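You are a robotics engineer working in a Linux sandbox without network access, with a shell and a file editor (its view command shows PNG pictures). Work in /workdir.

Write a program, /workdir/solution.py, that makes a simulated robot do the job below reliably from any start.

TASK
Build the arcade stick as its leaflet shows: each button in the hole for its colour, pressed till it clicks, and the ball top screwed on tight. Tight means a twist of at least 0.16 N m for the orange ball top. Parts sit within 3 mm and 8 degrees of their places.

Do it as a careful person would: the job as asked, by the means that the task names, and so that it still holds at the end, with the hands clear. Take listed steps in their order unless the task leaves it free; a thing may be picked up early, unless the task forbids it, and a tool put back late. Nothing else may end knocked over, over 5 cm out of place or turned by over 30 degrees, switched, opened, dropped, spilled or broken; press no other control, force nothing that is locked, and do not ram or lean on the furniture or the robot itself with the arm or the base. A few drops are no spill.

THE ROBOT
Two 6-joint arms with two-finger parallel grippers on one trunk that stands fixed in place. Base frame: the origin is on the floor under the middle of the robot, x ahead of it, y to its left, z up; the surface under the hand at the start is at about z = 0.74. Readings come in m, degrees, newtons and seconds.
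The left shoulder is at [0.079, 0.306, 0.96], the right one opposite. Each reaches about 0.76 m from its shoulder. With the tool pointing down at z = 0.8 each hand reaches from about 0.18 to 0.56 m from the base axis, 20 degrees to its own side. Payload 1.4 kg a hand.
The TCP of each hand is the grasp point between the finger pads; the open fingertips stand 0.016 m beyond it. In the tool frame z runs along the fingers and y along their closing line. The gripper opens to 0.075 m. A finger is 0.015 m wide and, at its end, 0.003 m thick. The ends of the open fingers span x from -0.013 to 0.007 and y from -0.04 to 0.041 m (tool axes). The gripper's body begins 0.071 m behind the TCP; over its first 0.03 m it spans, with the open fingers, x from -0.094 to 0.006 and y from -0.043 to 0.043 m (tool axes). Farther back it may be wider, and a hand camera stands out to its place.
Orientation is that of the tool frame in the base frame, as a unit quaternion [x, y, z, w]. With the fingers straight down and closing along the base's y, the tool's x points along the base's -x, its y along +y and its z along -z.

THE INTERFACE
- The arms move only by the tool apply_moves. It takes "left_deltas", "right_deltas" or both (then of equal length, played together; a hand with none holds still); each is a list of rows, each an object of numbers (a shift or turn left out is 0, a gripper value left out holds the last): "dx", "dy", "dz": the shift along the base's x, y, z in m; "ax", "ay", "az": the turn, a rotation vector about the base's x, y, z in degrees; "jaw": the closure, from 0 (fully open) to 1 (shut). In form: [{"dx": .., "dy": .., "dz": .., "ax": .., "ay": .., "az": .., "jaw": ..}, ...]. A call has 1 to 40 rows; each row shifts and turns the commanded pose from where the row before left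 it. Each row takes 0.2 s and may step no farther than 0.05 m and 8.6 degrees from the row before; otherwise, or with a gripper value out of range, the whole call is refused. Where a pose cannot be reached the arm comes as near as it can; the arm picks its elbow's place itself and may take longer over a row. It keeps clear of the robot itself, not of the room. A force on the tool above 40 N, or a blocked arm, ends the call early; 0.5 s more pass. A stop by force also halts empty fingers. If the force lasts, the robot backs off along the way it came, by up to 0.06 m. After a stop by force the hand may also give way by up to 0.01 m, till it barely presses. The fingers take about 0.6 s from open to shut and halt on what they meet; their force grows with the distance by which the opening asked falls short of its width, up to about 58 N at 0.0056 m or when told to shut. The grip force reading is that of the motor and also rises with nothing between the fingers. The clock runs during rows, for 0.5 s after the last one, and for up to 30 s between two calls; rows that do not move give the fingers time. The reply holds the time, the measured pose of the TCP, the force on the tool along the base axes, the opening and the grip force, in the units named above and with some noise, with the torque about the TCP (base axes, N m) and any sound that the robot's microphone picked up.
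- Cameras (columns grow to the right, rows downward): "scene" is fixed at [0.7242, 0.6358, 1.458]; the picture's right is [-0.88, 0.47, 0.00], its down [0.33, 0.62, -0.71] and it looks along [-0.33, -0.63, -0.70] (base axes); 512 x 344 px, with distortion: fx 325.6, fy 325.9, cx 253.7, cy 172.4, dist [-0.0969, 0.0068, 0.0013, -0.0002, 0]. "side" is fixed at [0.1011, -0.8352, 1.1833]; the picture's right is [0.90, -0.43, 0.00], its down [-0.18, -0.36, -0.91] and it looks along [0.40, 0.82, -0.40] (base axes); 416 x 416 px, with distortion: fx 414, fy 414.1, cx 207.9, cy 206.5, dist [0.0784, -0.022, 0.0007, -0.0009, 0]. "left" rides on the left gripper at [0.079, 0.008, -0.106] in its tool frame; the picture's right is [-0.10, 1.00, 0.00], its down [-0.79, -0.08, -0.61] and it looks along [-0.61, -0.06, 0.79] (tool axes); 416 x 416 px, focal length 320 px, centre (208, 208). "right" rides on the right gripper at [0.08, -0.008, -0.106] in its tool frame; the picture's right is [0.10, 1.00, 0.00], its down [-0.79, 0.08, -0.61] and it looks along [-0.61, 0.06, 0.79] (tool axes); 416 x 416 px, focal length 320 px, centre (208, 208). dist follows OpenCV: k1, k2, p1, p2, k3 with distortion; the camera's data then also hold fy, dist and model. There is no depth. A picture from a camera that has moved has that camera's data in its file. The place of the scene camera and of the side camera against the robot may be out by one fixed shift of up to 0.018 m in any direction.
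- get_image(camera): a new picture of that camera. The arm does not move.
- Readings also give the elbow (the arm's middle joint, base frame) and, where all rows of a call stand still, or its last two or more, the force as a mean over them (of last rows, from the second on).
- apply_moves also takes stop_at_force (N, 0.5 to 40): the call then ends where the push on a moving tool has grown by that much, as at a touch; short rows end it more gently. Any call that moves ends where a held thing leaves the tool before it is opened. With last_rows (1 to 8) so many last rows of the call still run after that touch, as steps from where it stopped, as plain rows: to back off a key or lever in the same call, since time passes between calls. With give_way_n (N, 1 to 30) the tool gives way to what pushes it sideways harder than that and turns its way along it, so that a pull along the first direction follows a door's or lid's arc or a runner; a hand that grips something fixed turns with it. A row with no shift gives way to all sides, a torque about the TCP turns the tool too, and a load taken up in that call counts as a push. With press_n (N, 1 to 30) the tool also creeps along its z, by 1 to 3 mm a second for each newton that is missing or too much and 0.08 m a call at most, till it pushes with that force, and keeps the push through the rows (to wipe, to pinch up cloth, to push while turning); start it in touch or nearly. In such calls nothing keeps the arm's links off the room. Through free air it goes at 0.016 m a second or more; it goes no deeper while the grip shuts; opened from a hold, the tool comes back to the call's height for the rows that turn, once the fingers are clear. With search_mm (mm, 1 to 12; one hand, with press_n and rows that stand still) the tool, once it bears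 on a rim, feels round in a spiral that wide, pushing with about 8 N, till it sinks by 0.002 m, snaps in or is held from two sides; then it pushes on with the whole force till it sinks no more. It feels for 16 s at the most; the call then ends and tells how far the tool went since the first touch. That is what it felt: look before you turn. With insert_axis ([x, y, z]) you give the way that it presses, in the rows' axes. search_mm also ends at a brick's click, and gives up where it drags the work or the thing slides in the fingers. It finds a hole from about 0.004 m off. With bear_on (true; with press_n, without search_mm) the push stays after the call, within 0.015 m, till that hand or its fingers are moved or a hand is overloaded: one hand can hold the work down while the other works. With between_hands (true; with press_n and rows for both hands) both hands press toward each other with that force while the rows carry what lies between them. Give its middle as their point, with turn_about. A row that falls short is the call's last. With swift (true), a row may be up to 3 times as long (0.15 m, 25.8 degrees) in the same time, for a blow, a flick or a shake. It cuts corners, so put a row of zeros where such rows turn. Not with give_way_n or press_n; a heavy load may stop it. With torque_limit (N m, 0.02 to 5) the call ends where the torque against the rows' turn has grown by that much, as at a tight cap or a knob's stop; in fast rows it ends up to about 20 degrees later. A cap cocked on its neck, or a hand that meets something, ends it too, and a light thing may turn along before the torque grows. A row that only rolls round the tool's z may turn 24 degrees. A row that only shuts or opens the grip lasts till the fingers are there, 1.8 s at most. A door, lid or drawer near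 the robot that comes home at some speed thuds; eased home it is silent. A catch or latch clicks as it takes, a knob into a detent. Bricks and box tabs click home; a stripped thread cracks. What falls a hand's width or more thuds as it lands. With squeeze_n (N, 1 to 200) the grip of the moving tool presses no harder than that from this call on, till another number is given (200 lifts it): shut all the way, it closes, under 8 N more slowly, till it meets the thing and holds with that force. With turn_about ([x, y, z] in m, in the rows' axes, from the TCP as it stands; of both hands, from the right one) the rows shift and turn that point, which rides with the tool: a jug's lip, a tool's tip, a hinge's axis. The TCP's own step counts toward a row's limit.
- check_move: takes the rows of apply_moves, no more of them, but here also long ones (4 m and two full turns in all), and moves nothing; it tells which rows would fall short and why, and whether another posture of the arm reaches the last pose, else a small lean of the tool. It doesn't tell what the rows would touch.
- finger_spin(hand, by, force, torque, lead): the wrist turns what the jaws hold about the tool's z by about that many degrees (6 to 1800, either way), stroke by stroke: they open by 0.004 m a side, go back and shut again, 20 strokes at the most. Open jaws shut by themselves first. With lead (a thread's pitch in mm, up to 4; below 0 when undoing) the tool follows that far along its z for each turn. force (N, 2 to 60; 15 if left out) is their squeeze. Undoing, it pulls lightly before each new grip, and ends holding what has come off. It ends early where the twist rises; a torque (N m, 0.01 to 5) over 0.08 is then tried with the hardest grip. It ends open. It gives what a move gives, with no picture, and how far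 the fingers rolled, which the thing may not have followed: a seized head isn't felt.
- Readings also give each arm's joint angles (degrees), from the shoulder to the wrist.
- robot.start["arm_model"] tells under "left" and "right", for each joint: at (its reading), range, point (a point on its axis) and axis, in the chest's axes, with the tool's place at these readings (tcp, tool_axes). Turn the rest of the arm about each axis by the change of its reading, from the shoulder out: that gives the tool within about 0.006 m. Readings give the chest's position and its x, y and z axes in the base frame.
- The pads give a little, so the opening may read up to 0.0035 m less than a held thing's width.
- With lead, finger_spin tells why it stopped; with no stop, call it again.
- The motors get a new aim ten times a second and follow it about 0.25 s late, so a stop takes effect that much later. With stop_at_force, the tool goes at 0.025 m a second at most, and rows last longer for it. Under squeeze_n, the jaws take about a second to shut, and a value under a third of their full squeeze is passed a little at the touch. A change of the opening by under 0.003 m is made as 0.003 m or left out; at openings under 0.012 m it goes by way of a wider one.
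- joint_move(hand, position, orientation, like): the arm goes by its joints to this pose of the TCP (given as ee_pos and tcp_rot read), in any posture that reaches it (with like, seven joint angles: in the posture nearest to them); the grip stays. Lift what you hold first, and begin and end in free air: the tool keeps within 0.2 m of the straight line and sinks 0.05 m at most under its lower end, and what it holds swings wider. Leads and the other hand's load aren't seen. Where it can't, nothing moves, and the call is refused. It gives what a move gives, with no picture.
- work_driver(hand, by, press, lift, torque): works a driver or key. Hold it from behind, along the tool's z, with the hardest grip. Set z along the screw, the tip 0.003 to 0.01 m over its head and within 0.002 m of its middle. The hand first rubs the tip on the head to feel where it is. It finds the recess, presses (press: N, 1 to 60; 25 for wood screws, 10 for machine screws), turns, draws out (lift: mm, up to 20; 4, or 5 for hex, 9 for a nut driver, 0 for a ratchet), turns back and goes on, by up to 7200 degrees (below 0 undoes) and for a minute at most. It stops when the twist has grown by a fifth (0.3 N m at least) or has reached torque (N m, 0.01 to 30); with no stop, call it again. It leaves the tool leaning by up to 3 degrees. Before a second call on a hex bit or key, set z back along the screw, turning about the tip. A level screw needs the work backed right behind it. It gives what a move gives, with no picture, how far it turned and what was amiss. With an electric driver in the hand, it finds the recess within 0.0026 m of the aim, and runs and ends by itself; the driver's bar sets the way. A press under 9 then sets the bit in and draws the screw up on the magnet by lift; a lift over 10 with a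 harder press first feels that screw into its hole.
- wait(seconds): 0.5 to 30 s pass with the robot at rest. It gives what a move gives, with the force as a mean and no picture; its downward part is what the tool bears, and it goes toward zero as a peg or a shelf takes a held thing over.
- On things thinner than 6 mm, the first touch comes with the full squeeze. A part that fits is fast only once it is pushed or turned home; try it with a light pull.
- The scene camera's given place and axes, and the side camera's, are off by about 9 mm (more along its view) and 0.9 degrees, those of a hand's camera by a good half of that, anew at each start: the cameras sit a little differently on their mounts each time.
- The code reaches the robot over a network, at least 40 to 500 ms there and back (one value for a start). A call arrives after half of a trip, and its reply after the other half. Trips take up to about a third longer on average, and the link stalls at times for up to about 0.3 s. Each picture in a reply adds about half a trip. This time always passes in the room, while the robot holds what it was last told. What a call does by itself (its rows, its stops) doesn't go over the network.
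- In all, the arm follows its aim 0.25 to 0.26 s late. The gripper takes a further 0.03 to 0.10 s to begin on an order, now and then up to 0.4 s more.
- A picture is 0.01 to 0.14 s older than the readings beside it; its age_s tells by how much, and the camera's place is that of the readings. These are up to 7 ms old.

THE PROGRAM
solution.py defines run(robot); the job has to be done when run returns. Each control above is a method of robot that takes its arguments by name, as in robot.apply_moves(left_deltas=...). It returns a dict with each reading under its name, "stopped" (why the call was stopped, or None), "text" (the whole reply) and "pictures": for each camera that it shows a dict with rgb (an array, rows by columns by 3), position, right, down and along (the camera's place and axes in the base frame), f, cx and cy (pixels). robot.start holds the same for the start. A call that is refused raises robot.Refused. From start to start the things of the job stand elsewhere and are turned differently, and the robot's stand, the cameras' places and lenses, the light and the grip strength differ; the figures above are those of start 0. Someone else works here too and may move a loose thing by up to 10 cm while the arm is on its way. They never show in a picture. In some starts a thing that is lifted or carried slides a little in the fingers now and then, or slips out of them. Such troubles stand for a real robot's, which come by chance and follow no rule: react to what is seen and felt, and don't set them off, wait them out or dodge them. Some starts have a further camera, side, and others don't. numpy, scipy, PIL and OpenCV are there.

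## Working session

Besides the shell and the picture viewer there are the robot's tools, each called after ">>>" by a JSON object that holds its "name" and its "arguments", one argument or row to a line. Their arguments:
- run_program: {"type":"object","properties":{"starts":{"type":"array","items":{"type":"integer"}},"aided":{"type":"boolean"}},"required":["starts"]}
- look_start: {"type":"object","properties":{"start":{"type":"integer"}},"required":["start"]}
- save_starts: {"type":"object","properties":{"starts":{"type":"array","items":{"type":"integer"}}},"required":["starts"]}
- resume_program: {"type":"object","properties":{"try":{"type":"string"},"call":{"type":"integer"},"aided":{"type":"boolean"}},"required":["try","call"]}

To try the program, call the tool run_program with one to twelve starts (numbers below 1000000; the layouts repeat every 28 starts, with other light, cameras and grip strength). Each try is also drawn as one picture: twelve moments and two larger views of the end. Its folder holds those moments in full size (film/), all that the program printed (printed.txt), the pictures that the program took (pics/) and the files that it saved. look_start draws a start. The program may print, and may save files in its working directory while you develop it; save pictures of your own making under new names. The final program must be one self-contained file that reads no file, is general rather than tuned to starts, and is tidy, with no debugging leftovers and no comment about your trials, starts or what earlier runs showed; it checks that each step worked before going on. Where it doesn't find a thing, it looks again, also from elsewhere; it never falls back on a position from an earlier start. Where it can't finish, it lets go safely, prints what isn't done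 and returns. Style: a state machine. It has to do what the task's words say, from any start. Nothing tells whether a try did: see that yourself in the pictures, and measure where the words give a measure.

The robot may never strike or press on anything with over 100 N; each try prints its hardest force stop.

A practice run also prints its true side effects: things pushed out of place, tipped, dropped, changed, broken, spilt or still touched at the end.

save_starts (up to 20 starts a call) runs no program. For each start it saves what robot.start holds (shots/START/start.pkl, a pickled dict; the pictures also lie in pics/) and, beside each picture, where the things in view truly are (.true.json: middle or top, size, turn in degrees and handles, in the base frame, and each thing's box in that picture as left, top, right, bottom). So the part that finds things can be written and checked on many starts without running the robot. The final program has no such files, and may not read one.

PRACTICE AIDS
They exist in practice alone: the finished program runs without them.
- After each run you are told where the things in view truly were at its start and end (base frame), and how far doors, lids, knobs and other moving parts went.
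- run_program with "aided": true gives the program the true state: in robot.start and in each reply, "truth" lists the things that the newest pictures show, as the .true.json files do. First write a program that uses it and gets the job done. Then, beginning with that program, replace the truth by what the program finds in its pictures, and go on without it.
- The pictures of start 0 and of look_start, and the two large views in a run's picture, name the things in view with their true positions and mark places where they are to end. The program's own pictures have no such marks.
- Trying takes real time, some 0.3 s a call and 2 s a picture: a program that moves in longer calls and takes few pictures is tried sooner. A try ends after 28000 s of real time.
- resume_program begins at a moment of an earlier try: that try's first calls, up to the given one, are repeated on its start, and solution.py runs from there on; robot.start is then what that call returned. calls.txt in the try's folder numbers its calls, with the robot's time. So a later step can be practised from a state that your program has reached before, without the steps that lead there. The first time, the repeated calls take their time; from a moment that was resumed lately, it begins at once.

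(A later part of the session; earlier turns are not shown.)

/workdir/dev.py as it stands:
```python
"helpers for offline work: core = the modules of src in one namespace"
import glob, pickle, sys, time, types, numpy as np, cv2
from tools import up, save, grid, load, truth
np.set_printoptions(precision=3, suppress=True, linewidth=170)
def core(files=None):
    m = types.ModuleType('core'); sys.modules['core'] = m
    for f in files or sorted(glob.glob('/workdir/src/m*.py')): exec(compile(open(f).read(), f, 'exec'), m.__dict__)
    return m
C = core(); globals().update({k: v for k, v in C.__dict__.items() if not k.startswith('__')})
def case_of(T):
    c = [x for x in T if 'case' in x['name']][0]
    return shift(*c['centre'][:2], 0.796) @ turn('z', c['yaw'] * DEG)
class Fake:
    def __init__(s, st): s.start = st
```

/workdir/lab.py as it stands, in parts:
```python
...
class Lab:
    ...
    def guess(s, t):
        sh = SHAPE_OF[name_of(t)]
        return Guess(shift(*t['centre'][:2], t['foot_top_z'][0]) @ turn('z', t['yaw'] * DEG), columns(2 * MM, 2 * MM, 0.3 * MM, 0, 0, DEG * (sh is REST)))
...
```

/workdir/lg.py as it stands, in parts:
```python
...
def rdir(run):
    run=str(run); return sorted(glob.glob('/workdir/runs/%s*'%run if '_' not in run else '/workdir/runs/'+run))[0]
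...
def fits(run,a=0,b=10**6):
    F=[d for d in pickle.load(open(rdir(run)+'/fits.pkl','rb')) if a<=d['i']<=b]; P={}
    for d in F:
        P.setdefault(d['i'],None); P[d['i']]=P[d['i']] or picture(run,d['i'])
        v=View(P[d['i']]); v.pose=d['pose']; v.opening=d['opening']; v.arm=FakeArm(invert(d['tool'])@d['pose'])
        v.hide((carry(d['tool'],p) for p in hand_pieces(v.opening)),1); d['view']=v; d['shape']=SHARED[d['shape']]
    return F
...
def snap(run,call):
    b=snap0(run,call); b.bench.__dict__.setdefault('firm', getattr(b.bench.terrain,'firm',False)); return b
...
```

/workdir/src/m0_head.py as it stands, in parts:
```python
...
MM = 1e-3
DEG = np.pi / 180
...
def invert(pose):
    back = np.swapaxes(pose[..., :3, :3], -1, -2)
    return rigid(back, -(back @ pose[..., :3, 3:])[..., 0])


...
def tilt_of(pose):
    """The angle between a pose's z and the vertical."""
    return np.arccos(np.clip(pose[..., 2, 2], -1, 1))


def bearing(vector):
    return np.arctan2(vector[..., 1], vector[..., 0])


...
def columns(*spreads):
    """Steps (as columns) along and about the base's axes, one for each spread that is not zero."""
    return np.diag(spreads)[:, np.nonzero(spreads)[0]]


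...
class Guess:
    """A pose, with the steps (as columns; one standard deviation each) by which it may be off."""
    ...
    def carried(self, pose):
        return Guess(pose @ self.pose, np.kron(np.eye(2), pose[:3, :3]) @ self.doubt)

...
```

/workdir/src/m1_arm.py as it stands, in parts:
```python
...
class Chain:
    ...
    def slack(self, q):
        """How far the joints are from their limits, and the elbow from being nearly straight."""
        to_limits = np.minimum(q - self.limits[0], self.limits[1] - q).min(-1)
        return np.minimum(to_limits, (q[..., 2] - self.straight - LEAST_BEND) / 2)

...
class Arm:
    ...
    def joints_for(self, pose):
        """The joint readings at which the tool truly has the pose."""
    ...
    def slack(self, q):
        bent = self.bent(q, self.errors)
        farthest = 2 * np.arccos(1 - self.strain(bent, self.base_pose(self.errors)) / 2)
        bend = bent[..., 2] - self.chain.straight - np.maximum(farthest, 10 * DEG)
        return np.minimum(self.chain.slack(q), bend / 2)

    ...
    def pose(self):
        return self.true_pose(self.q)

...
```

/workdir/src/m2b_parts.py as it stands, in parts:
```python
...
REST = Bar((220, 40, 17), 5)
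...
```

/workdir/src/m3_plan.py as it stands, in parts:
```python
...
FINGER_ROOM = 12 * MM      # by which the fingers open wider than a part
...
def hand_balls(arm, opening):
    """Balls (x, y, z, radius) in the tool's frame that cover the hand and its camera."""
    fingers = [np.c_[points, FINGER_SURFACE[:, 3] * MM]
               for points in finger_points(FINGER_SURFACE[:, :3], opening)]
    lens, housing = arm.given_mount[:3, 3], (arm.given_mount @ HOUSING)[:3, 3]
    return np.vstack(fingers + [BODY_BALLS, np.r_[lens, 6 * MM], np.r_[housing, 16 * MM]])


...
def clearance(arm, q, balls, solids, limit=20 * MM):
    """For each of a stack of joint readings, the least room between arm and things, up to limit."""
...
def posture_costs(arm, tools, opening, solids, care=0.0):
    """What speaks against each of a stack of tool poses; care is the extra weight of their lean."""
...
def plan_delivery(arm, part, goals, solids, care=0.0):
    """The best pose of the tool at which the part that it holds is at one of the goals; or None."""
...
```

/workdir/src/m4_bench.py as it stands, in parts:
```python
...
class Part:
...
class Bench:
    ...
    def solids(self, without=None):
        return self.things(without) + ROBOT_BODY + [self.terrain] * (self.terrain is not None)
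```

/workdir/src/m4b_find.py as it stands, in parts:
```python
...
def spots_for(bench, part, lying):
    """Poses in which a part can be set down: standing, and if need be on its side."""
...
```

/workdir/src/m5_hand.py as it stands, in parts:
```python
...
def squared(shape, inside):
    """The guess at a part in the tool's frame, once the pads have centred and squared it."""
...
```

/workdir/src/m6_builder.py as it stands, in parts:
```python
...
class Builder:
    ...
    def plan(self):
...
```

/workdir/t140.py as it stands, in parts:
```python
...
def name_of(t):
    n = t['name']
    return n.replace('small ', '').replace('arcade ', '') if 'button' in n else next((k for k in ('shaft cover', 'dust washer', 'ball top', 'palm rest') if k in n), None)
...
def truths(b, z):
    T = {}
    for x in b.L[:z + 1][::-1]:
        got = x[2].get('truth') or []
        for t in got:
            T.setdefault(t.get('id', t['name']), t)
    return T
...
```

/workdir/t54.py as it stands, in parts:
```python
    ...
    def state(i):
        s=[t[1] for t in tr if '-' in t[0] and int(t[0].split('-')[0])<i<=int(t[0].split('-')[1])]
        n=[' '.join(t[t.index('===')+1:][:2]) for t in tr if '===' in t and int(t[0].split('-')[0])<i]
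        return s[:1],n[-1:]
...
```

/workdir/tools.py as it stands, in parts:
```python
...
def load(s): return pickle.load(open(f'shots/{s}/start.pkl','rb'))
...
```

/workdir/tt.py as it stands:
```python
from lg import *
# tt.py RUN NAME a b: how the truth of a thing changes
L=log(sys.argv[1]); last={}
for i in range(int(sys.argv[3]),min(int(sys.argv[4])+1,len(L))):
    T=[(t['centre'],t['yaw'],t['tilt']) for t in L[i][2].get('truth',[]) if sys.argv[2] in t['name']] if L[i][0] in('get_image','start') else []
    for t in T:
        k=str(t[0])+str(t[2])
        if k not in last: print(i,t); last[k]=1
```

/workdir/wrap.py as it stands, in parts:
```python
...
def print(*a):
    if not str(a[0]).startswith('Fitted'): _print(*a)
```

```bash
cd /workdir && cat src/m5_hand.py; cat t140.py | head -40
```

```text
# ---------------------------------------------------------------------------------------------
# What a hand can do

class Setback(Exception):
    """Something did not go as planned."""


HARDEST = 200              # N; asks for the gripper's full force
HELD_UP = 8                # N; an upward force that tells of something under the hand
STILL = np.zeros(6)
PROBE = 10 * MM            # how far a part is sent past a rim, to tell whether it follows
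FEELING = 0.5              # N; the push with which a part feels its way in, for each mm of rubbing
TWIST = 0.8 * DEG          # of the palm rest as it feels for its pegs, for each mm of rubbing
FINGERTIP = 16 * MM        # beyond the TCP
BALL_OPENING = BALL.width + 20 * MM
BALL_TORQUE = 0.3          # N m; well above the 0.16 that make the ball tight
MOST_BALL_TURNS = 7
SHAFT_OPENING = 32 * MM
DRAG_GIVE = 7 * MM         # by which the hand falls behind its readings as it slides the case
DRAG_LIFT = 0.3            # the upward share of that pull, which eases the case's feet

# By how much a part may have slid and turned in the fingers, how many poses are tried for that,
# and the edge score that it takes to believe it.
SLIPS = (0, 0, 30, 0), (3 * MM, 2.5 * DEG, 45, 0.1), (3 * MM, 10 * DEG, 90, 0.22)


class Hand:
    """An arm at work on the bench. The part that it holds has its guess in the tool's frame."""

    def __init__(self, arm, bench):
        self.arm, self.bench = arm, bench
        self.part, self.parked, self.tours = None, False, 0
        self.target = None         # the tool's pose at the work that it last set out for

    # -- getting about

    def look(self):
        reply = self.arm.link.call('get_image', camera=self.arm.side)
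        return View(reply['pictures'][self.arm.side], self.arm)

    def balls(self, opening=None):
        balls = hand_balls(self.arm, max(self.arm.opening, opening or 0))
        if self.part:
            points = carry(self.part.guess.pose, self.part.shape.hull())
            balls = np.vstack([balls, np.c_[points, np.zeros(len(points))]])
        return balls

    def expect(self, stopped):
        if stopped:
            raise Setback(f'the {self.arm.side} arm {stopped}')

    def travel(self, pose, opening=None):
        arm, self.parked = self.arm, False
        arm.get_in_step()
        for margin in (18 * MM, 8 * MM):
            path = find_path(arm, arm.q, arm.joints_for(pose), self.balls(opening),
                             self.bench.solids(), margin)
            if path is not None:
                break
        else:
            raise Setback(f'the {arm.side} arm finds no free way')
        self.expect(arm.follow(path, opening=opening))
        if not is_near(arm.command, arm.reading, 25 * MM, 6 * DEG):
            arm.in_step = False
            raise Setback(f'the {arm.side} arm falls short')

    def come_above(self, tool, opening=None, height=HOVER):
        self.target = tool
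        self.travel(shift(*way_up(tool) * height) @ tool, opening)

    def way_out(self, height):
        """Joint readings that lift the tool as far as the arm reaches; where the robot's body is
        in the way, they draw it back along the fingers."""
        arm, pose, paths = self.arm, self.arm.pose, []
        for way in (way_up(pose), unit(UP - pose[:3, 2]), -pose[:3, 2]):
            q = arm.joints_for(rigid(np.eye(3), np.linspace(0, height, 6)[:, None] * way) @ pose)
            q = q[:max(np.cumprod(arm.slack(q) > 0).sum(), 2)]
            paths.append((clearance(arm, q[1:], self.balls(), ROBOT_BODY, 0).min(), q))
        return max(paths, key=lambda path: min(path[0], -2 * MM))[1]

    def rise(self, height=HOVER):
        self.expect(self.arm.follow(self.way_out(height)))

    def station(self, heading, reach, height, pitch):
        """A pose of the tool round the arm's base; the heading counts toward the arm's own side."""
        heading *= np.sign(self.arm.chain.base[1]) * DEG
        place = self.arm.chain.base + [reach * np.cos(heading), reach * np.sin(heading), height]
        return tool_pose(place, heading, pitch * DEG)

    def park(self):
        if not self.parked:
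            self.travel(self.station(60, 0.24, 1.0, 0))
            self.parked = True

    def views_from(self, poses):
        """Looks from those of the poses that the hand can get to."""
        for pose in poses:
            try:
                self.travel(pose, None if self.part else FULL_OPENING)
            except Setback:
                continue
            yield self.look()

    def views_of(self, target, nearest, count):
        self.tours += 1
        return self.views_from(vantages(self.arm, self.balls(FULL_OPENING), self.bench.solids(),
                                        target, nearest, count, self.tours))

    def survey(self, swing):
        """Looks all round from high up; swing (degrees) turns the whole tour."""
        rounds = (0.25, 0.95, -17), (0.24, 1.03, 6), (0.41, 0.97, 12)
        return self.views_from(self.station(heading + swing, *pose)
                               for k, pose in enumerate(rounds)
                               for heading in range(100 - 12 * k, -55, -35)[::(-1) ** k])

    def get_clear(self):
        """Lifts the hand off what it may touch, with its part if it still holds that freely."""
        if self.part and (self.has_lost() or self.part.shape is BALL and self.is_caught()):
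            self.part = None
        if not self.part:
            self.arm.grip(self.arm.opening + FINGER_ROOM * (self.arm.read('grip_force') > 2))
        self.arm.follow(self.way_out(np.clip(TABLE + 0.16 - self.arm.pose[2, 3], 0, 0.08)))

    # -- taking and leaving parts

    def watch(self, part, drift):
        """Measures a loose part anew; the camera may have drifted by these steps (columns)."""
        points = carry(part.guess.pose, part.shape.hull())
        view = unobstructed(self.look(), self.bench, points, part)
        drift = transfer(view.eye, part.guess.pose[:3, 3]) @ drift
        part.guess = part.guess.widened(drift * np.repeat([[1], [0]], 3, 0))
        if part.shape is not REST and view.shows(view.project(points), 2, BY_THING).mean() < 0.6:
            return
        fit = fit_part(view, part.shape, part.guess)
        outline = carry(fit.seen, part.shape.hull())
        coloured = has_colour(view, outline, LOOKS[part.name][0], 'wood')
        if fit.merit < (0.3 if part.shape is REST else 0.15 if coloured else 0.27):
            self.bench.loose.remove(part)
            raise Setback(f'the {part.name} is not where it was seen')
        part.guess = fit

    def take(self, part, tool):
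        arm, shape = self.arm, part.shape
        grasp, up = invert(part.guess.pose) @ tool, way_up(tool)
        self.come_above(tool, shape.width + FINGER_ROOM)
        self.watch(part, np.c_[arm.doubt(arm.q), columns(3 * MM, 3 * MM, 0, 0, 0, 0)])
        for height in (18 * MM, 0, 0, 0, 0):
            target = shift(*up * height) @ part.guess.pose @ grasp
            if length(target[:3, 3] - arm.pose[:3, 3]) > 2 * MM:
                self.expect(arm.descend(target, up if height else UP))
                self.watch(part, arm.play(arm.q))
            if arm.read('wrist_force')[2] > HELD_UP:
                break
        if length((part.guess.pose @ grasp - arm.pose)[:3, 3]) > 7 * MM:
            raise Setback(f'the hand does not get at the {part.name}')
        self.bench.loose.remove(part)
        self.expect(arm.grip(0, squeeze_n=HARDEST))
        if not shape.width / 2 < arm.opening < shape.width + (4 if shape is REST else 2) * MM:
            raise Setback(f'the fingers have missed the {part.name}')
        inside = squared(shape, part.guess.carried(invert(arm.pose)))
        self.part = Part(part.name, shape, loosened(shape, inside, 0.6 * MM, DEG))
        self.rise()

    def has_lost(self):
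        return self.arm.opening < self.part.shape.width / 2

    def held_in(self, view, blind=False):
        """The held part as the view shows it; failing that and if blind, as it is thought to be."""
        part, shape = self.part, self.part.shape
        if self.has_lost():
            raise Setback(f'the {part.name} has slipped out')
        fits, merits = [], []
        for slide, tilt, draws, handicap in SLIPS:
            guess = loosened(shape, part.guess, slide, tilt).carried(view.tool)
            fits.append(fit_part(view, shape, guess, draws))
            merits.append(fits[-1].merit - handicap)
        best = np.argmax(merits)
        if fits[best].score < 0.2:
            if blind:
                return part.guess.carried(view.tool)
            raise Setback(f'the {part.name} cannot be made out in the fingers')
        if best:
            part.guess = loosened(shape, fits[best].carried(invert(view.tool)), 0.6 * MM, DEG)
        return fits[best]

    def try_other_foot(self):
        """Takes another side of the held ball for the one with the hole, which may lie hidden."""
        guess = self.part.guess
        pitch = 45 * DEG * (tilt_of(guess.pose) > np.pi - 22 * DEG)
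        turned = invert(tool_pose(np.zeros(3), 0, pitch))
        guess.pose = shift(*self.part.place) @ turned @ shift(*-BALL.middle)

    def let_go(self):
        part, self.part = self.part, None
        self.expect(self.arm.grip(part.shape.width + FINGER_ROOM))
        self.rise()

    def lay_down(self):
        """Lowers the part on to whatever is under it, and lets go."""
        self.arm.descend(shift(z=TABLE - self.arm.pose[2, 3]) @ self.arm.pose, stop_at_force=5)
        self.let_go()

    def set_down(self, tool):
        """Sets the part on the table, where it would be with the tool at this pose."""
        arm, part = self.arm, self.part
        spot = tool @ part.guess.pose
        self.come_above(tool)
        view = self.look()
        inside = invert(view.tool) @ self.held_in(view, blind=True).pose
        self.expect(arm.descend(shift(z=-3 * MM) @ spot @ invert(inside)))
        left = displaced(spot, step_between(spot, arm.pose @ inside) * [1, 1, 0, 0, 0, 1])
        guess = Guess(left, columns(MM, MM, 0.5 * MM, 0, 0, 2 * DEG * (part.shape is REST)))
        upright = carry(left, part.shape.hull())[:, 2].max() > TABLE + REST.half[0]
        steady = upright or part.shape not in (BALL, REST) and tilt_of(left) < DEG
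        self.bench.loose.append(Part(part.name, part.shape, guess, studied=steady))
        self.let_go()

    # -- fitting parts

    def aim(self, step):
        """Looks at the held part and the case. Returns the tool's pose, as a function of the
        part's height, that has the part above its seat."""
        view = self.look()
        held = self.held_in(view)
        case = case_in(view.without([carry(held.seen, step.shape.hull())]), self.bench)
        if case is None or case.sought > 30 and case.share < 0.5:
            raise Setback('the case is not where it was seen')
        likes = step.seat(case.pose, 0) @ step.shape.likes
        seat = likes[(likes[:, :3, :3] * held.pose[:3, :3]).sum((1, 2)).argmax()]
        if step.shape is not REST:
            seat = seat @ turn('z', bearing((invert(seat) @ held.pose)[:3, 0]))
        tool = seat @ invert(held.pose) @ view.tool
        q = self.arm.joints_for(shift(z=step.release) @ tool)[None]
        if self.arm.slack(q) < 0 or clearance(self.arm, q, hand_balls(self.arm, self.arm.opening),
                                              self.bench.solids()) < -3 * MM:
            raise Setback(f'the {step.name} has shifted too far in the fingers')
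        return lambda height: shift(z=height) @ tool

    def feel_in(self, tool_at, rim, widths):
        """Lowers the part on to a rim and, if need be, rubs it about there. True once past it."""
        arm, rows, inside = self.arm, np.arange(1, 41), self.part.guess.pose
        past = tool_at(rim - PROBE / 3)[2, 3]
        for width in widths:
            if width:
                swell = width * np.sin(rows * np.pi / 40)
                spiral = swell * MM * np.exp(2j * np.pi * rows / 7 + 1j * width)
                twists = swell * TWIST * (self.part.shape is REST) * np.sin(2 * np.pi * rows / 11)
                poses = tool_at(rim) @ inside @ turn('z', twists) @ invert(inside)
                poses = shift(spiral.real, spiral.imag) @ poses
                self.expect(arm.bear(poses, -FEELING * width * UP))
            self.expect(arm.descend(tool_at(rim - PROBE)))
            if arm.pose[2, 3] < past:
                return True
            if width == widths[0]:
                past = min(past, arm.pose[2, 3] - PROBE / 4)
        return False

    def is_caught(self):
        """Whether the held part stays where it is under a light pull."""
        before = self.arm.pose
        self.expect(self.arm.go(shift(z=12 * MM) @ before, stride=3 * MM))
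        return self.arm.pose[2, 3] - before[2, 3] < 4 * MM

    def insert(self, step, tool):
        """Puts the part into its seat, where it would be let go with the tool at this pose."""
        arm, top = self.arm, step.rims[0]
        above = shift(z=top - step.release) @ tool
        self.come_above(tool, height=top - step.release + 25 * MM)
        for widths in ((0, 3, 4.5), (0, 4, 6), (0, 5, 7)):
            self.expect(arm.descend(shift(z=12 * MM) @ above))
            tool_at = self.aim(step)
            past = all(self.feel_in(tool_at, rim, widths[step.shape is REST:]) for rim in step.rims)
            if past or step.shape is BALL and self.is_caught():
                self.expect(arm.descend(tool_at(step.release)))
                return self.let_go()
            above = tool_at(top)
            self.expect(arm.go(shift(z=22 * MM) @ above, stride=5 * MM))
        raise Setback(f'the {step.name} does not go in')

    def press(self, tool):
        """Presses with the shut fingers, harder and harder. True once something has clicked."""
        arm = self.arm
        lowest_edge = np.clip(35 * MM * tool[2, 0], -6 * MM, 6 * MM)
        tool = tool @ shift(x=lowest_edge)
        self.come_above(tool, 0, 20 * MM)
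        self.expect(arm.descend(tool))
        arm.link.sounds.clear()
        for force in (15, 21, 28):
            ramp = force * np.r_[np.linspace(0, 1, 8), 1, 1, 0.6, 0.3, 0]
            self.expect(arm.bear(np.tile(tool, (len(ramp), 1, 1)), -ramp[:, None] * UP))
            if clicked := any('snap' in sound or 'click' in sound for sound in arm.link.sounds):
                break
        self.rise(35 * MM)
        return clicked

    def come_to(self, tool, opening):
        """Goes down to a pose that is meant against the case; returns the correction needed."""
        self.come_above(tool, opening)
        case = case_in(self.look(), self.bench)
        if case is None or case.sought > 30 and case.share < 0.5:
            raise Setback('the case is not where it was seen')
        correction = case.pose @ invert(self.bench.case)
        self.expect(self.arm.descend(correction @ tool))
        return correction

    def screw(self, stroke):
        """Turns the ball, stroke by stroke, till its twist stops two strokes in a row early on."""
        arm, reached, turned, stops = self.arm, len(stroke) // 2, 0, 0
        stroke = arm.joints_for(self.come_to(stroke[reached], BALL_OPENING) @ stroke)
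        while stops < 2:
            if turned > MOST_BALL_TURNS * 360 * DEG:
                raise Setback('the ball top does not get tight')
            arm.get_in_step()
            self.expect(arm.follow(stroke[:reached + 1:2][::-1], swing=8.3 * DEG))
            self.expect(arm.rows([STILL], opening=0, squeeze_n=HARDEST))
            if abs(arm.opening - BALL.width) > 6 * MM:
                raise Setback('the fingers have missed the ball top')
            stopped = arm.follow(stroke, torque_limit=BALL_TORQUE) or ''
            reached = length(stroke - arm.q).argmin()
            arm.grip(BALL_OPENING)
            if 'torque' not in stopped and 'left the tool' not in stopped:
                self.expect(stopped)
            stops = stops + 1 if 'torque' in stopped and reached * HEADING_STEP < 40 * DEG else 0
            turned += max(reached * HEADING_STEP, 40 * DEG)
        self.rise()

    def drag(self, tool, way):
        """Slides the case over the table by its shaft, pulling harder till it has come along."""
        arm = self.arm
        self.come_to(tool, SHAFT_OPENING)
        self.expect(arm.grip(0, squeeze_n=HARDEST))
        if not 3 * MM < arm.opening < 17 * MM:
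            raise Setback('the fingers have missed the shaft')
        start, way = arm.pose, way + DRAG_GIVE * unit(way)
        for force in np.arange(0, 20, 1.5):
            pull = force * (unit(way) + DRAG_LIFT * UP)
            self.expect(arm.bear((shift(*way) @ start)[None], pull, stride=3 * MM))
            if (arm.pose - start)[:3, 3] @ unit(way) > length(way) - 2 * MM:
                break
        self.expect(arm.grip(SHAFT_OPENING))
        self.rise()


def squared(shape, inside):
    """The guess at a part in the tool's frame, once the pads have centred and squared it."""
    middle, rotation = carry(inside.pose, shape.middle[None])[0], inside.pose[:3, :3]
    across = rotation @ unit(rotation[1] * shape.faces)
    swing = np.r_[0, -middle[1], 0, np.cross(across, [0, 1, 0])]
    swing = transfer(middle, inside.pose[:3, 3]) @ swing
    return Guess(displaced(inside.pose, swing), inside.doubt * np.c_[[1, 0, 1, 1, 1, 1]])


def loosened(shape, inside, slide, tilt):
    """The guess at a held part that may have slid between the pads and turned about their line."""
    pivot = transfer(carry(inside.pose, shape.middle[None])[0], inside.pose[:3, 3])
    return inside.widened(columns(slide, min(slide, 0.3 * MM), slide, 0, 0, 0),
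                          pivot @ columns(0, 0, 0, min(tilt, DEG / 2), tilt, min(tilt, DEG / 2)))
"why is a part not found in a survey: t140 RUN a b name"
from lg import *
def name_of(t):
    n = t['name']
    return n.replace('small ', '').replace('arcade ', '') if 'button' in n else next((k for k in ('shaft cover', 'dust washer', 'ball top', 'palm rest') if k in n), None)
def views_in(b, a, z): 
    return [view_at(b, i) for i in range(a, z + 1) if b.L[i][0] == 'get_image' and b.L[i][1]['camera'] in SIDES]
def truths(b, z):
    T = {}
    for x in b.L[:z + 1][::-1]:
        got = x[2].get('truth') or []
        for t in got:
            T.setdefault(t.get('id', t['name']), t)
    return T
if __name__ == '__main__':
    run, a, z, name = sys.argv[1], int(sys.argv[2]), int(sys.argv[3]), sys.argv[4]
    b = snap(run, z); V = views_in(b, a, z)
    t = [t for t in truths(b, z).values() if name_of(t) == name]; print(t)
    if len(sys.argv) > 5: p = np.array(eval(sys.argv[5]))
    else: p = np.array(t[0]['centre'])
    b.bench.loose = [q for q in b.bench.loose if q.name != name]
    pl = likely_places(V, b.bench, [name])[name]
    print([(np.round(x, 3).tolist(), round(length(x - p[:2]) * 1e3)) for x, _ in pl])
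    col, h, inner, outer = LOOKS[name]
    maps, seen = colour_maps(V, b.bench, h * MM, [col, 'wood'])
    near = length(MAP_POINTS - p[:2]) < 12 * MM
    print('like', maps[col][near].max(), 'votes', spot_votes(maps[col], inner * MM, outer * MM, col in HUES)[near].max() if inner else '')
    f = examine(V, b.bench, SHAPES[name], p[:2], 0, 0.1); print('examine', f and (f.score, tilt_of(f.pose) / DEG, f.pose[:3, 3]))
    ims = []
    for v in sorted((v for v in V if in_sight(v, p[None], b.bench)[0]), key=lambda v: length(v.eye - p))[:14]:
        ims.append(draw(v, SHAPES[name], f.pose if f else shift(*p), 170, '%d %.2f' % (v.n, length(v.eye - p)), half=30, dots=False))
    save('v/a.png', grid(ims, 7))
```

```bash
cd /workdir && export OMP_NUM_THREADS=1; for r in runs/*start{16,44,72,100,128,156,184,212,240,268}; do [ -f $r/trace.txt ] && { echo $r; grep -v colour $r/trace.txt | sed -n '/=== palm rest/,$p' | grep -E "plan|SETB|put_aside|hand_over" | cut -c1-100; }; done 2>/dev/null
cat > t150.py <<'E'
from t140 import *
run='069_start296'
S = pickle.load(open(rdir(run) + '/snaps.pkl', 'rb'))
print([k for k in S if 900<k[0]<950])
b = snap(run, 932)
h=b.hand; T=b.transfer
print('spot', T.spot[:3,3], bearing(T.spot[:3,0])/DEG, tilt_of(T.spot)/DEG, T.cost)
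print('held', h.part.guess.pose.round(3))
print('planned', (invert(T.take) @ b.part.guess.pose).round(3))
sol=b.bench.solids()
print(plan_delivery(h.arm,h.part,T.spot,sol))
for lying in (False,True):
    sp=spots_for(b.bench,h.part,lying); print(len(sp), plan_delivery(h.arm,h.part,sp,sol))
E
python3 t150.py
```

```text
runs/031_start16
530-530 plan 25s  left cost 29.2 lean 35 spot
530-536 pick 6s 0.68/1.8 0.70/1.5 0.62/5.6 SETBACK the palm rest is not where it was seen
553-553 plan 46s  left cost 28.9 lean 35 spot
562-569 hand_over 9s 0.60/0.8 
569-569 plan 1s  right cost 11.1 lean 15 direct
runs/033_start16
547-547 plan 10s  left cost 30.4 lean 30 spot
556-557 hand_over 1s  SETBACK the left arm stopped in row 9 (left hand): the held thing left the too
575-575 plan 9s  left cost 26.8 lean 15 spot
586-593 hand_over 7s 0.75/0.7 
593-593 plan 0s  right cost 11.5 lean 15 direct
runs/035_start44
548-548 plan 10s  left cost 29.8 lean 30 spot
557-564 hand_over 7s 0.69/1.0 
564-564 plan 0s  right cost 11.4 lean 15 direct
runs/045_start156
runs/046_start184
533-533 plan 14s  left cost 30.3 lean 30 spot
548-555 hand_over 7s 0.71/1.9 0.72/1.0 0.72/1.0 
555-555 plan 0s  right cost 11.4 lean 15 direct
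runs/050_start212
538-538 plan 8s  left cost 30.4 lean 30 spot
551-558 hand_over 8s 0.74/1.0 0.73/0.3 0.73/0.3 
558-558 plan 0s  right cost 11.4 lean 15 direct
578-585 inspect 5s 0.71/0.9 0.73/2.1 0.66/3.9 0.75/0.4 0.81/0.8 0.81/1.4 SETBACK the palm rest is no
runs/051_start240
522-522 plan 12s  left cost 30.3 lean 30 spot
522-524 pick 3s 0.05/2.6 SETBACK the palm rest is not where it was seen
542-542 plan 10s  left cost 29.0 lean 25 spot
551-558 hand_over 7s 0.81/1.6 0.82/0.7 0.82/0.7 
558-558 plan 0s  right cost 11.4 lean 15 direct
runs/059_start268
540-540 plan 11s  left cost 31.3 lean 35 spot
553-560 hand_over 9s 0.59/1.1 0.59/0.7 0.63/1.7 
560-560 plan 0s  right cost 11.4 lean 15 directTraceback (most recent call last):
  File "/workdir/t150.py", line 4, in <module>
    print([k for k in S if 900<k[0]<950])
                           ^^^^^^^^^^^^
TypeError: '<' not supported between instances of 'int' and 'str'
```

```bash
cd /workdir && export OMP_NUM_THREADS=1; sed -i "s/print(\[k for k in S if 900<k\[0\]<950\])/print([k for k in S if not isinstance(k,str) and 900<k[0]<950])/" t150.py; python3 t150.py; grep -n "def snap" -A22 lg.py; grep -n "REST" src/m0_head.py src/m2b_parts.py; cat src/m2b_parts.py | sed -n 1,200p
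```

```text
48:def snap0(run,call):
49-    "the builder at the last snapshot at or before the call"
50-    S=pickle.load(open(rdir(run)+'/snaps.pkl','rb')); L=log(run); link=Link(Fake(L[0][2]))
51-    key=[k for k in S if k[0]!='terrain' and k[0]<=call][-1]
52-    for x in L[1:key[0]+1]: link.state.update(x[2])
53-    b=Builder.__new__(Builder); b.__dict__.update(thaw(S[key],link))
54-    if b.bench.terrain is not None: b.bench.terrain=thaw(S['terrain',b.bench.terrain],link); t=b.bench.terrain; t.bounds=np.r_[MAP_CORNER,TABLE]+np.outer([0,2*CELL],t.field.shape)
55-    if b.bench.rack is not None and b.bench.rack.ndim==1: b.bench.rack=shift(*b.bench.rack)
56-    for h in b.hands:
57-        h.arm.chain=Chain(L[0][2],h.arm.side); h.arm.__dict__.setdefault('gains',np.ones(3)); h.arm.__dict__.setdefault('picture_offset',np.zeros(3)); h.__dict__.setdefault('target',None); h.arm.__dict__.setdefault('picture_mount',h.arm.given_mount)
58-    b.L,b.run_name=L,run; return b
59:def snap(run,call):
60-    b=snap0(run,call); b.bench.__dict__.setdefault('firm', getattr(b.bench.terrain,'firm',False)); return b
61-def resnap(run,call):
62-    "a snapshot with the arms calibrated anew"
63-    S=pickle.load(open(rdir(run)+'/snaps.pkl','rb')); a=snap(run,min(k[0] for k in S if k[1]=='choose')); b=snap(run,call)
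64-    for h,g in zip(a.hands,b.hands):
65-        h.arm.calibrate(a.bench.case,ROUGH_SPREAD*1e-3); g.arm.errors,g.arm.error_spread=h.arm.errors,h.arm.error_spread
66-    return b
67-def view_at(b,i):
68-    side=b.L[i][1]['camera']
69-    for x in b.L[1:i]: b.link.state.update(x[2])
70-    v=View(picture(b.run_name,i),b.hands[SIDES.index(side)].arm); v.n=i; return v
71-if __name__=='__main__':
72-    cmd,run,a,b=sys.argv[1],sys.argv[2],int(sys.argv[3]),int(sys.argv[4])
73-    if cmd=='fits':
74-        F=fits(run,a,b); best={}
75-        for d in F:
76-            if d['i'] not in best or d['score']>best[d['i']]['score']: best[d['i']]=d
77-        showfits(F if len(F)<=14 else list(best.values())[:28])
78-    if cmd=='pics': pics(run,[i for i in range(a,b+1) if i in picmap(run)][:12])
79-    if cmd=='calls':
80-        L=log(run); off=int(sys.argv[5]) if len(sys.argv)>5 else 0
81-        for i in range(a,b+1):
src/m2b_parts.py:157:REST = Bar((220, 40, 17), 5)
src/m2b_parts.py:158:REST.leans = [(0, tilt) for tilt in range(-24, 25, 6)]


# -- the parts; each has its origin in the middle of its foot, and z up

INNER_WEIGHT = 0.3      # of an edge within a part's outline, which shade may wipe out


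class Shape:
    """What the parts' shapes share: how they can be held, and which poses of them look alike."""

    stands, lies = (0.0,), ()      # the tilts at which it rests on an end, and on its side
    leans = ()                     # the yaws and tilts (degrees) at which it may lean on something
    slants = np.zeros(1)           # by which the pads may be out of level as they take it

    def __init__(self, width, height, grip, holds, pitches, spins, reversible=False):
        """A hold is a place along the part's x, its x and z on the tool (all mm), and a cost."""
        self.width, self.height, self.middle, self.reversible = width, height, grip * UP, reversible
        self.grasps = np.array([
            tool_pose([along * MM, 0, grip], 0, pitch) @ shift(-x * MM, 0, -z * MM)
            for along, x, z, _ in holds for pitch in pitches * DEG])
        self.grasp_costs = np.repeat([hold[-1] for hold in holds], len(pitches))
        self.head = self           # what shows of it once it is fitted
        self.likes = turn('z', np.linspace(0, 2 * np.pi, spins, endpoint=False))
        if reversible:
            self.likes = np.vstack([self.likes, shift(z=height) @ turn('y', np.pi) @ self.likes])

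    def resting(self, pose, level):
        """The pose, raised or lowered till the part lies on a level, or one for each point."""
        return shift(z=(level - carry(pose, self.hull())[..., 2]).max(-1)) @ pose

    def lying(self, place, yaw, tilt, level):
        """The pose in which the part lies on a level, with its middle above a place."""
        middle = shift(*place) @ turn('z', yaw) @ turn('y', tilt)
        return self.resting(middle @ shift(z=-self.height / 2), level)


class Turned(Shape):
    """A part that is round about its z, given by its outline from the foot up (r, z in mm)."""

    faces = (1, 1, 0)              # the axes that span the directions in which pads can lie on it

    def __init__(self, outline, grip, bore=0.0, smooth=()):
        self.outline, self.bore = np.array(outline, float) * MM, bore * MM
        self.radius, height = self.outline.max(0)
        holds = [(0, 0, 9, 0), (0, 0, 12, 2), (0, 0, 14.5, 5), (0, 5, 15, 9)]
        pitches = np.r_[-180:180:5, 52.5, 56.5, 57.8, 59, 60.8, 61.6, 63]
        super().__init__(2 * self.radius, height, grip * MM, holds, pitches, 24, bore > 0)
        rims = [circle(r, z, max(int(r * 2.4 / MM), 24))
                for r, z in [*self.outline, (self.bore, 0), (self.bore, height)] if r > MM]
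        sharp = np.concatenate([np.full(len(rim), k not in smooth) for k, rim in enumerate(rims)])
        self.rims = np.vstack(rims), unit(np.cross(UP, np.vstack(rims))), sharp

    def solids(self, pose):
        return [drum(pose, max(r0, r1), z0, z1)
                for (r0, z0), (r1, z1) in zip(self.outline, self.outline[1:]) if z1 - z0 > MM / 2]

    def hull(self):
        return np.vstack([circle(r, z, 16) for r, z in self.outline])

    def blocks(self, points, directions):
        """Whether the part lies in the way from each point along its direction."""
        way = points[:, None] + directions[:, None] * np.geomspace(0.7, 45, 30)[:, None] * MM
        radius, heights = length(way[..., :2]), self.outline[:, 1]
        outer = np.interp(way[..., 2], heights + 1e-9 * np.arange(len(heights)), self.outline[:, 0],
                          left=0, right=0)
        return ((radius < outer - 0.05 * MM) & (radius > self.bore + 0.05 * MM)).any(1)

    def edges(self, eye):
        """Points, tangents and weights of the edges seen from a place in the part's frame."""
        points, tangents, sharp = self.rims
        for (r0, z0), (r1, z1) in zip(self.outline, self.outline[1:]):
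            if r0 == r1 and z1 - z0 > 3 * MM and length(eye[:2]) > 1.5 * r0:
                heights = np.linspace(z0 + MM, z1 - MM, int((z1 - z0) / (2 * MM)))
                angles = bearing(eye) + np.array([-1, 1]) * np.arccos(r0 / length(eye[:2]))
                sides = np.array([(r0 * np.cos(a), r0 * np.sin(a), z)
                                  for a in angles for z in heights])
                points, tangents = np.vstack([points, sides]), np.vstack([tangents, 0 * sides + UP])
                sharp = np.r_[sharp, np.ones(len(sides), bool)]
        toward = unit(eye - points)
        inner = self.blocks(points, -toward)
        seen = ~self.blocks(points, toward) & (sharp | ~inner)
        return points[seen], tangents[seen], np.where(inner, INNER_WEIGHT, 1)[seen]


class Ball(Turned):
    """A ball with a flat round its threaded hole."""

    faces = (1, 1, 1)

    def __init__(self, radius, middle):
        angles = np.r_[np.arcsin(-middle / radius), np.arange(-45, 91, 15) * DEG]
        super().__init__(np.c_[radius * np.cos(angles), middle + radius * np.sin(angles)], middle)

    def edges(self, eye):
        toward = eye - self.middle
        sine = self.radius / length(toward)
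        frame = Rotation.align_vectors([toward], [UP])[0].as_matrix()
        limb = circle(self.radius * np.sqrt(1 - sine ** 2), self.radius * sine, 60)
        return limb @ frame.T + self.middle, unit(np.cross(UP, limb)) @ frame.T, np.ones(60)


class Bar(Shape):
    """A block that is held across its y, given by its sizes and the rounding of its top (mm)."""

    faces, slants = (0, 1, 0), np.array([0, -3, 3, -6, 6]) * DEG

    def __init__(self, sizes, rounding):
        self.half, self.rounding = np.array(sizes) * MM / 2, rounding * MM
        holds = [(along, 0, 12, (along / 30) ** 2) for along in range(-90, 91, 15)]
        super().__init__(*2 * self.half[1:], self.half[2], holds, np.arange(-180, 180, 5), 2)

    def solids(self, pose):
        return [Solid(pose @ shift(z=self.half[2]), tuple(self.half))]

    def hull(self):
        x, y, z = self.half
        return np.array(list(itertools.product(np.linspace(-x, x, 12), (-y, y), (0, 2 * z))))

    def edges(self, eye):
        """Only the outline: the rounded edges within it do not show."""
        points, tangents, eye = [], [], eye - self.half[2] * UP
        for axis, across in enumerate(([1, 2], [0, 2], [0, 1])):
            count = int(np.clip(self.half[axis] / (1.5 * MM), 4, 40))
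            for signs in itertools.product((-1, 1), repeat=2):
                rounding = self.rounding * (axis == 2 or signs[1] > 0)
                middle = (self.half[across] - rounding) * signs
                toward = (eye[across] - middle) @ [1, 1j]
                grazing = np.arccos(min(rounding / abs(toward), 1))
                angles = np.angle(toward) + np.array([-grazing, grazing])
                normals = np.c_[np.cos(angles), np.sin(angles)]
                for normal in normals[(normals * signs > 0).all(1)]:
                    line = np.zeros((count, 3))
                    line[:, across] = middle + rounding * normal
                    line[:, axis] = np.linspace(-1, 1, count) * (self.half[axis] - self.rounding)
                    points.append(line + self.half[2] * UP)
                    tangents.append(np.tile(np.eye(3)[axis], (count, 1)))
        points = np.vstack(points)
        return points, np.vstack(tangents), np.ones(len(points))


def button_shape(body, flange, cap):
    head = [(flange, 21), (flange, 23.8), (cap, 25.6), (cap, 29.9), (cap / 2, 32.2), (0, 33)]
    shape = Turned([(body, 0), (body, 21)] + head, grip=22.5, smooth=(1, 6))
    shape.head = Turned(head, grip=22.5, smooth=(4,))
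    shape.stands, shape.lies = (0.0, np.pi), (np.arctan2(21, flange - body),)
    return shape


BIG_BUTTON = button_shape(14.25, 17.05, 12.55)
SMALL_BUTTON = button_shape(11.5, 13.9, 9.5)
BUTTONS = BIG_BUTTON, SMALL_BUTTON
COVER = Turned([(7.05, 0), (7.05, 31.2)], grip=23, bore=4.8)
COVER.lies = (np.pi / 2,)
WASHER = Turned([(21.1, 0), (21.1, 2.5)], grip=1.25, bore=7.8)
WASHER.leans = list(itertools.product(range(0, 360, 45), (15, 35)))
BALL = Ball(17.5, 15.5)
REST = Bar((220, 40, 17), 5)
REST.leans = [(0, tilt) for tilt in range(-24, 25, 6)]

# The washer comes on a board, lying on two rails that run along the board's x.
BOARD = Bar((124, 112, 4), 0.5)
RAILS_HALF, RAILS_HEIGHT, RAILS_PLACE = np.array([16.5, 12]) * MM, 14 * MM, 28 * MM


def edge_field(view):
    """For each pixel, the direction (as a doubled angle) and the clearness of its colour edge."""
    if view.field is None:
        smooth = cv2.GaussianBlur(view.rgb, (0, 0), 0.8)
        across, down = (cv2.Sobel(smooth, cv2.CV_32F, *order) / 8 for order in ((1, 0), (0, 1)))
        power = (across ** 2 + down ** 2).sum(2)
        floor = 4 * np.median(power) + (0.025 * smooth.mean(2)) ** 2
        field = np.dstack([(across ** 2 - down ** 2).sum(2), 2 * (across * down).sum(2)])
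        view.field = field / (power + floor)[..., None]
    return view.field


def seen_edges(view, shape, pose):
    """The part's edges that the view shows: points on the part, pixels, normals and weights."""
    points, tangents, weights = shape.edges(carry(invert(pose), view.eye[None])[0])
    places = carry(pose, points)
    pixels, normals = normals_of(view, places, tangents @ pose[:3, :3].T)
    seen = view.shows(pixels, 2)
    if view.arm:
        local = carry(invert(view.tool), places)
        seen |= ((abs(local[:, 1]) < view.opening / 2 + 2 * MM) & view.shows(pixels, 2, BY_THING)
                 & (pixels[:, 1] < 0.8 * view.size[1]))
    return points[seen], pixels[seen], normals[seen], weights[seen]


def doubled(normals):
    return np.c_[normals[:, 0] ** 2 - normals[:, 1] ** 2, 2 * normals[:, 0] * normals[:, 1]]


def edge_score(view, shape, pose):
    """How well (up to 1) the picture bears out the part's edges."""
    _, pixels, normals, weights = seen_edges(view, shape, pose)
    if len(pixels) < 8:
        return 0.0
    field = sample(edge_field(view), pixels[None], cv2.INTER_LINEAR)[0]
    return float((field * doubled(normals)).sum(1) @ weights / (weights.sum() + 3))Traceback (most recent call last):
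  File "/workdir/t150.py", line 4, in <module>
    print([k for k in S if not isinstance(k,str) and 900<k[0]<950])
                                                     ^^^^^^^^^^^^
TypeError: '<' not supported between instances of 'int' and 'str'
```

```bash
cd /workdir && export OMP_NUM_THREADS=1; sed -i "s/if not isinstance(k,str) and 900/if k[0]!='terrain' and 900/" t150.py; python3 t150.py; python3 lg.py calls 069_start296 917 943 | cut -c1-220
```

```text
[(910, 'choose'), (917, 'plan'), (943, 'choose'), (943, 'plan'), (947, 'recover')]
917 get_image
918 l 17 d [ 132.1 -110.7  -96.3] jaw 0.31 p [620.6 499.3 813.6] F [-3.4, -1.2, 0.3] Tz -0.03 w 51.8
919 get_image
920 l 13 d [  9.3   2.6 -30.6]  p [630.6 502.2 784.1] F [-4.4, -2.0, -0.6] Tz -0.05 w 51.8
921 get_image
922 l 8 d [  3.    0.5 -19. ]  p [634.4 502.9 767.6] F [0.3, 0.5, -0.7] Tz -0.02 w 51.8
923 get_image
924 l 2 d [-0.7 -0.2 -2.7]  p [633.6 503.  763. ] F [-1.4, 0.0, 0.9] Tz -0.03 w 51.8
925 get_image
926 l 2 d [-0.8 -0.1  1.9]  p [633.6 503.  763. ] F [1.5, 0.8, 1.5] Tz 0.0 w 51.8
927 get_image
928 l 2 d [-1.1  0.2  2.3]  p [632.5 501.4 762.9] F [-3.4, -0.7, 0.6] Tz -0.04 w 51.8
929 get_image
930 l 1 d [ 1.8 -2.9 -2.7]  p [634.  501.  764.7] F [2.9, 1.6, 0.2] Tz 0.0 w 51.8
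931 l 1 d [0. 0. 0.] jaw 1.00 p [633.7 501.1 763.6] F [-1.3, -1.3, 0.3] Tz 0.05 w 39.4
932 l 6 d [-11.4  -3.   48.9]  p [616.5 494.4 800.6] F [3.2, 1.3, -0.9] Tz -0.03 w 39.4
933 l 31 d [-183.6 -253.3  130.7]  p [438.9 244.6 938.3] F [0.3, 0.8, -1.3] Tz -0.03 w 39.4
934 get_image
935 l 20 d [ -2.    1.1 -48.8]  p [437.  245.2 892.5] F [0.0, -0.2, -0.1] Tz -0.04 w 39.4
936 l 1 d [ 1.5 -1.  -1.2]  p [437.  243.6 892.5] F [-1.4, -0.2, 0.2] Tz 0.0 w 39.4
937 l 1 d [0. 0. 0.] jaw 0.31 p [437.4 244.  892.6] F [0.2, -0.2, 0.0] Tz 0.01 w 51.5
938 l 6 d [ 0.8 -1.4 50.2]  p [436.6 241.1 939.2] F [0.6, 0.8, -0.2] Tz -0.04 w 51.5
939 l 40 d [-52.   20.2  48.6] jaw 0.00 p [387.3 261.8 991.1] F [0.4, 0.3, -0.2] Tz -0.01 w 75.0
940 l 40 d [-11.2 -96.  -14.3]  p [374.4 166.6 976.6] F [-1.3, -0.2, -0.9] Tz 0.02 w 75.0
941 l 40 d [ 38.2 -84.5  -0.6]  p [411.9  82.2 976.8] F [-1.1, 0.4, -0.5] Tz 0.01 w 75.0
942 l 8 d [ 32.6 -18.4 -43.1]  p [444.5  63.8 934.2] F [0.1, -0.1, 0.6] Tz 0.01 w 75.0
943 get_imageTraceback (most recent call last):
  File "/workdir/t150.py", line 7, in <module>
    print('spot', T.spot[:3,3], bearing(T.spot[:3,0])/DEG, tilt_of(T.spot)/DEG, T.cost)
                  ~~~~~~^^^^^^
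TypeError: 'NoneType' object is not subscriptable
```

```bash
cd /workdir && export OMP_NUM_THREADS=1; cat > t150.py <<'E'
from t140 import *
run='069_start296'
b = snap(run, 917)
b.plan(); T=b.transfer; part=b.part
print('spot', T.spot[:3,3], bearing(T.spot[:3,0])/DEG, tilt_of(T.spot)/DEG, T.cost, T.arm.side)
g=invert(T.take) @ part.guess.pose
print('planned', g.round(3))
arm=T.arm
for x in b.L[1:932]: b.link.state.update(x[2])
F=fits(run,917,932)
print(F[-1].keys())
sol=b.bench.solids(part)
def test(g,label):
    p=Part(part.name, part.shape, Guess(g, columns(MM,MM,MM,0,0,0)))
    tools = (np.reshape(T.spot, (-1, 1, 4, 4)) @ REST.likes @ invert(g)).reshape(-1, 4, 4)
    c=posture_costs(arm, tools, REST.width+FINGER_ROOM, sol)
    q=arm.joints_for(tools)
    sp=spots_for(b.bench,p,False)
    t2=(np.reshape(sp, (-1, 1, 4, 4)) @ REST.likes @ invert(g)).reshape(-1, 4, 4)
    c2=posture_costs(arm, t2, REST.width+FINGER_ROOM, sol)
    print(label, c, arm.slack(q)/DEG, clearance(arm,q,hand_balls(arm,REST.width+FINGER_ROOM),sol)*1e3, len(sp), np.isfinite(c2).sum(), c2.min())
test(g,'planned')
t=[t for t in truths(b,931).values() if name_of(t)=='palm rest'][0]
last=F[-1]['pose'] if 'pose' in F[-1] else None
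inside=squared(REST, Guess(last, columns(MM,MM,MM,0,0,0)).carried(invert(arm.pose)))
print(inside.pose.round(4))
test(inside.pose,'actual')
E
python3 t150.py
```

```text
spot [ 0.36  -0.225  0.74 ] 140.0 0.0 30.135052233576637 left
planned [[-0.866 -0.    -0.5   -0.022]
 [ 0.     1.     0.     0.   ]
 [ 0.5    0.    -0.866  0.034]
 [ 0.     0.     0.     1.   ]]
dict_keys(['i', 'side', 'state', 'pose', 'tool', 'opening', 'shape', 'guess', 'blur', 'draws', 'fit', 'doubt', 'seen', 'score', 'surprise', 'view'])
planned [  inf 6.447] [-45.037  17.028] [-6.967  1.786] 67 38 6.362428508413038
[[-0.732 -0.376 -0.568  0.077]
 [ 0.477 -0.878 -0.033  0.001]
 [-0.487 -0.295  0.822 -0.106]
 [ 0.     0.     0.     1.   ]]
actual [inf inf] [ -29.188 -120.087] [-87.224 -30.823] 67 0 inf
```

```bash
cd /workdir && export OMP_NUM_THREADS=1; sed -i "s/last=F\[-1\]\['pose'\] if 'pose' in F\[-1\] else None/last=[f for f in F if f['i']<931][-1]['fit']; print([(f['i'],f['state']) for f in F])/" t150.py; python3 t150.py
```

```text
spot [ 0.36  -0.225  0.74 ] 140.0 0.0 30.135052233576637 left
planned [[-0.866 -0.    -0.5   -0.022]
 [ 0.     1.     0.     0.   ]
 [ 0.5    0.    -0.866  0.034]
 [ 0.     0.     0.     1.   ]]
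dict_keys(['i', 'side', 'state', 'pose', 'tool', 'opening', 'shape', 'guess', 'blur', 'draws', 'fit', 'doubt', 'seen', 'score', 'surprise', 'view'])
planned [  inf 6.447] [-45.037  17.028] [-6.967  1.786] 67 38 6.362428508413038
[(917, 'study'), (917, 'study'), (917, 'study'), (917, 'study'), (917, 'study'), (917, 'study'), (917, 'study'), (917, 'study'), (917, 'study'), (917, 'study'), (917, 'study'), (917, 'study'), (919, 'pick'), (921, 'pick'), (923, 'pick'), (925, 'pick'), (927, 'pick'), (929, 'pick')]
[[-0.866 -0.    -0.5   -0.023]
 [-0.     1.    -0.     0.   ]
 [ 0.5    0.    -0.866  0.032]
 [ 0.     0.     0.     1.   ]]
actual [inf inf] [-45.026  16.991] [-8.734 -0.609] 67 0 inf
```

```bash
cd /workdir && export OMP_NUM_THREADS=1; grep -v colour runs/069_start289/trace.txt | cut -c1-200 | tail -n 62; python3 tt.py 069_start289 blue 0 2000 | cut -c1-200 | head -30
```

```text
647-651 study 4s 0.46/1.0 0.28/0.9 0.22/0.6 0.21/2.8 0.26/2.6 0.29/4.3 SETBACK the blue button is not where it was seen
651-654 recover 1s  
654-656 reassess 1s  
656-664 search 10s 0.44/1.6 0.14/1.4 0.23/0.7 0.44/2.3 0.10/1.7 0.17/0.9 
664-664 choose 0s  === blue button 
664-668 study 9s 0.58/3.1 0.16/1.7 0.59/2.6 0.14/2.3 0.62/2.6 0.16/4.3 SETBACK the blue button is not where it was seen
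668-671 recover 1s  
671-673 reassess 2s  
673-730 look_around 26s  
730-735 find_case 4s  
735-750 calibrate 11s  
750-768 hunt 21s 0.40/1.6 0.37/0.7 0.36/3.5 0.25/2.5 0.35/1.9 0.29/3.3 
768-768 choose 0s  === blue button SETBACK the blue button is not to be seen
768-771 recover 1s  
771-773 reassess 1s  
773-782 search 12s 0.18/2.2 0.30/3.3 0.20/1.2 0.22/2.2 0.22/1.1 0.20/0.7 
782-782 choose 0s  === blue button 
782-786 study 5s 0.28/1.9 0.42/1.0 0.27/2.5 0.36/1.5 0.24/1.6 0.31/1.4 
786-786 plan 0s  right cost inf lean 98 direct
786-786 clear_way 0s  SETBACK the blue button is out of reach
786-789 recover 1s  
789-791 reassess 2s  
791-799 search 9s 0.38/1.0 0.28/0.7 0.34/1.2 0.18/2.3 0.36/3.3 0.34/1.2 
799-799 choose 0s  === blue button 
799-803 study 4s 0.30/1.2 0.34/0.6 0.28/1.9 0.25/3.8 0.26/1.0 0.30/3.5 
803-803 plan 0s  right cost inf lean 98 direct
803-803 clear_way 0s  SETBACK the blue button is out of reach
803-806 recover 1s  
806-808 reassess 2s  
808-865 look_around 29s  
865-870 find_case 4s  
870-884 calibrate 11s  
884-892 hunt 10s 0.52/1.5 0.34/2.2 0.50/2.0 0.44/0.9 0.37/2.4 0.48/1.8 
892-892 choose 0s  === blue button 
892-896 study 4s 0.38/2.6 0.56/0.9 0.33/2.1 0.50/1.0 0.47/2.4 0.35/1.6 
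896-896 plan 0s  left cost inf lean 98 direct
896-896 clear_way 0s  SETBACK the blue button is out of reach
896-899 recover 1s  
899-902 reassess 4s  
902-910 search 8s 0.28/0.3 0.27/1.4 0.43/2.0 0.07/1.0 0.33/3.7 0.27/0.9 
910-910 choose 0s  === blue button 
910-914 study 5s 0.20/3.2 0.32/3.9 0.10/2.8 0.32/2.6 0.08/2.7 0.26/4.6 
914-914 plan 6s  right cost 31.3 lean 45 spot
914-923 pick 6s  SETBACK the fingers have missed the blue button
923-926 recover 1s  
926-928 reassess 2s  
928-937 search 9s 0.24/3.3 0.38/5.1 0.12/2.9 0.33/4.7 0.29/3.3 0.24/4.3 
937-937 choose 0s  === blue button 
937-941 study 5s 0.48/0.6 0.30/1.2 0.22/0.6 0.12/0.8 0.30/2.5 0.26/1.0 
941-941 plan 0s  right cost inf lean 98 direct
941-941 clear_way 0s  SETBACK the blue button is out of reach
941-944 recover 1s  
944-946 reassess 1s  
946-1003 look_around 28s  
1003-1008 find_case 4s  
1008-1023 calibrate 11s  
1023-1031 hunt 11s 0.30/1.1 0.32/1.5 0.31/3.4 0.33/2.6 0.31/2.2 0.29/1.6 
1031-1031 choose 0s  === blue button 
1031-1035 study 4s 0.33/3.2 0.42/0.6 0.30/2.0 0.41/0.6 0.49/1.3 0.54/1.1 
1035-1035 plan 0s  left cost inf lean 98 direct
1035-1035 clear_way 0s  SETBACK the blue button is out of reach
1035-1039 finish 2s  
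0 ([0.687, -0.207, 0.756], 122.0, 0)
0 ([0.369, -0.09, 0.756], -107.0, 0)
246 ([0.714, -0.023, 0.756], 36.0, 83)
371 ([0.541, -0.197, 0.826], -127.0, 0)
377 ([0.541, -0.198, 0.792], -127.0, 0)
384 ([0.541, -0.198, 0.791], -127.0, 0)
```

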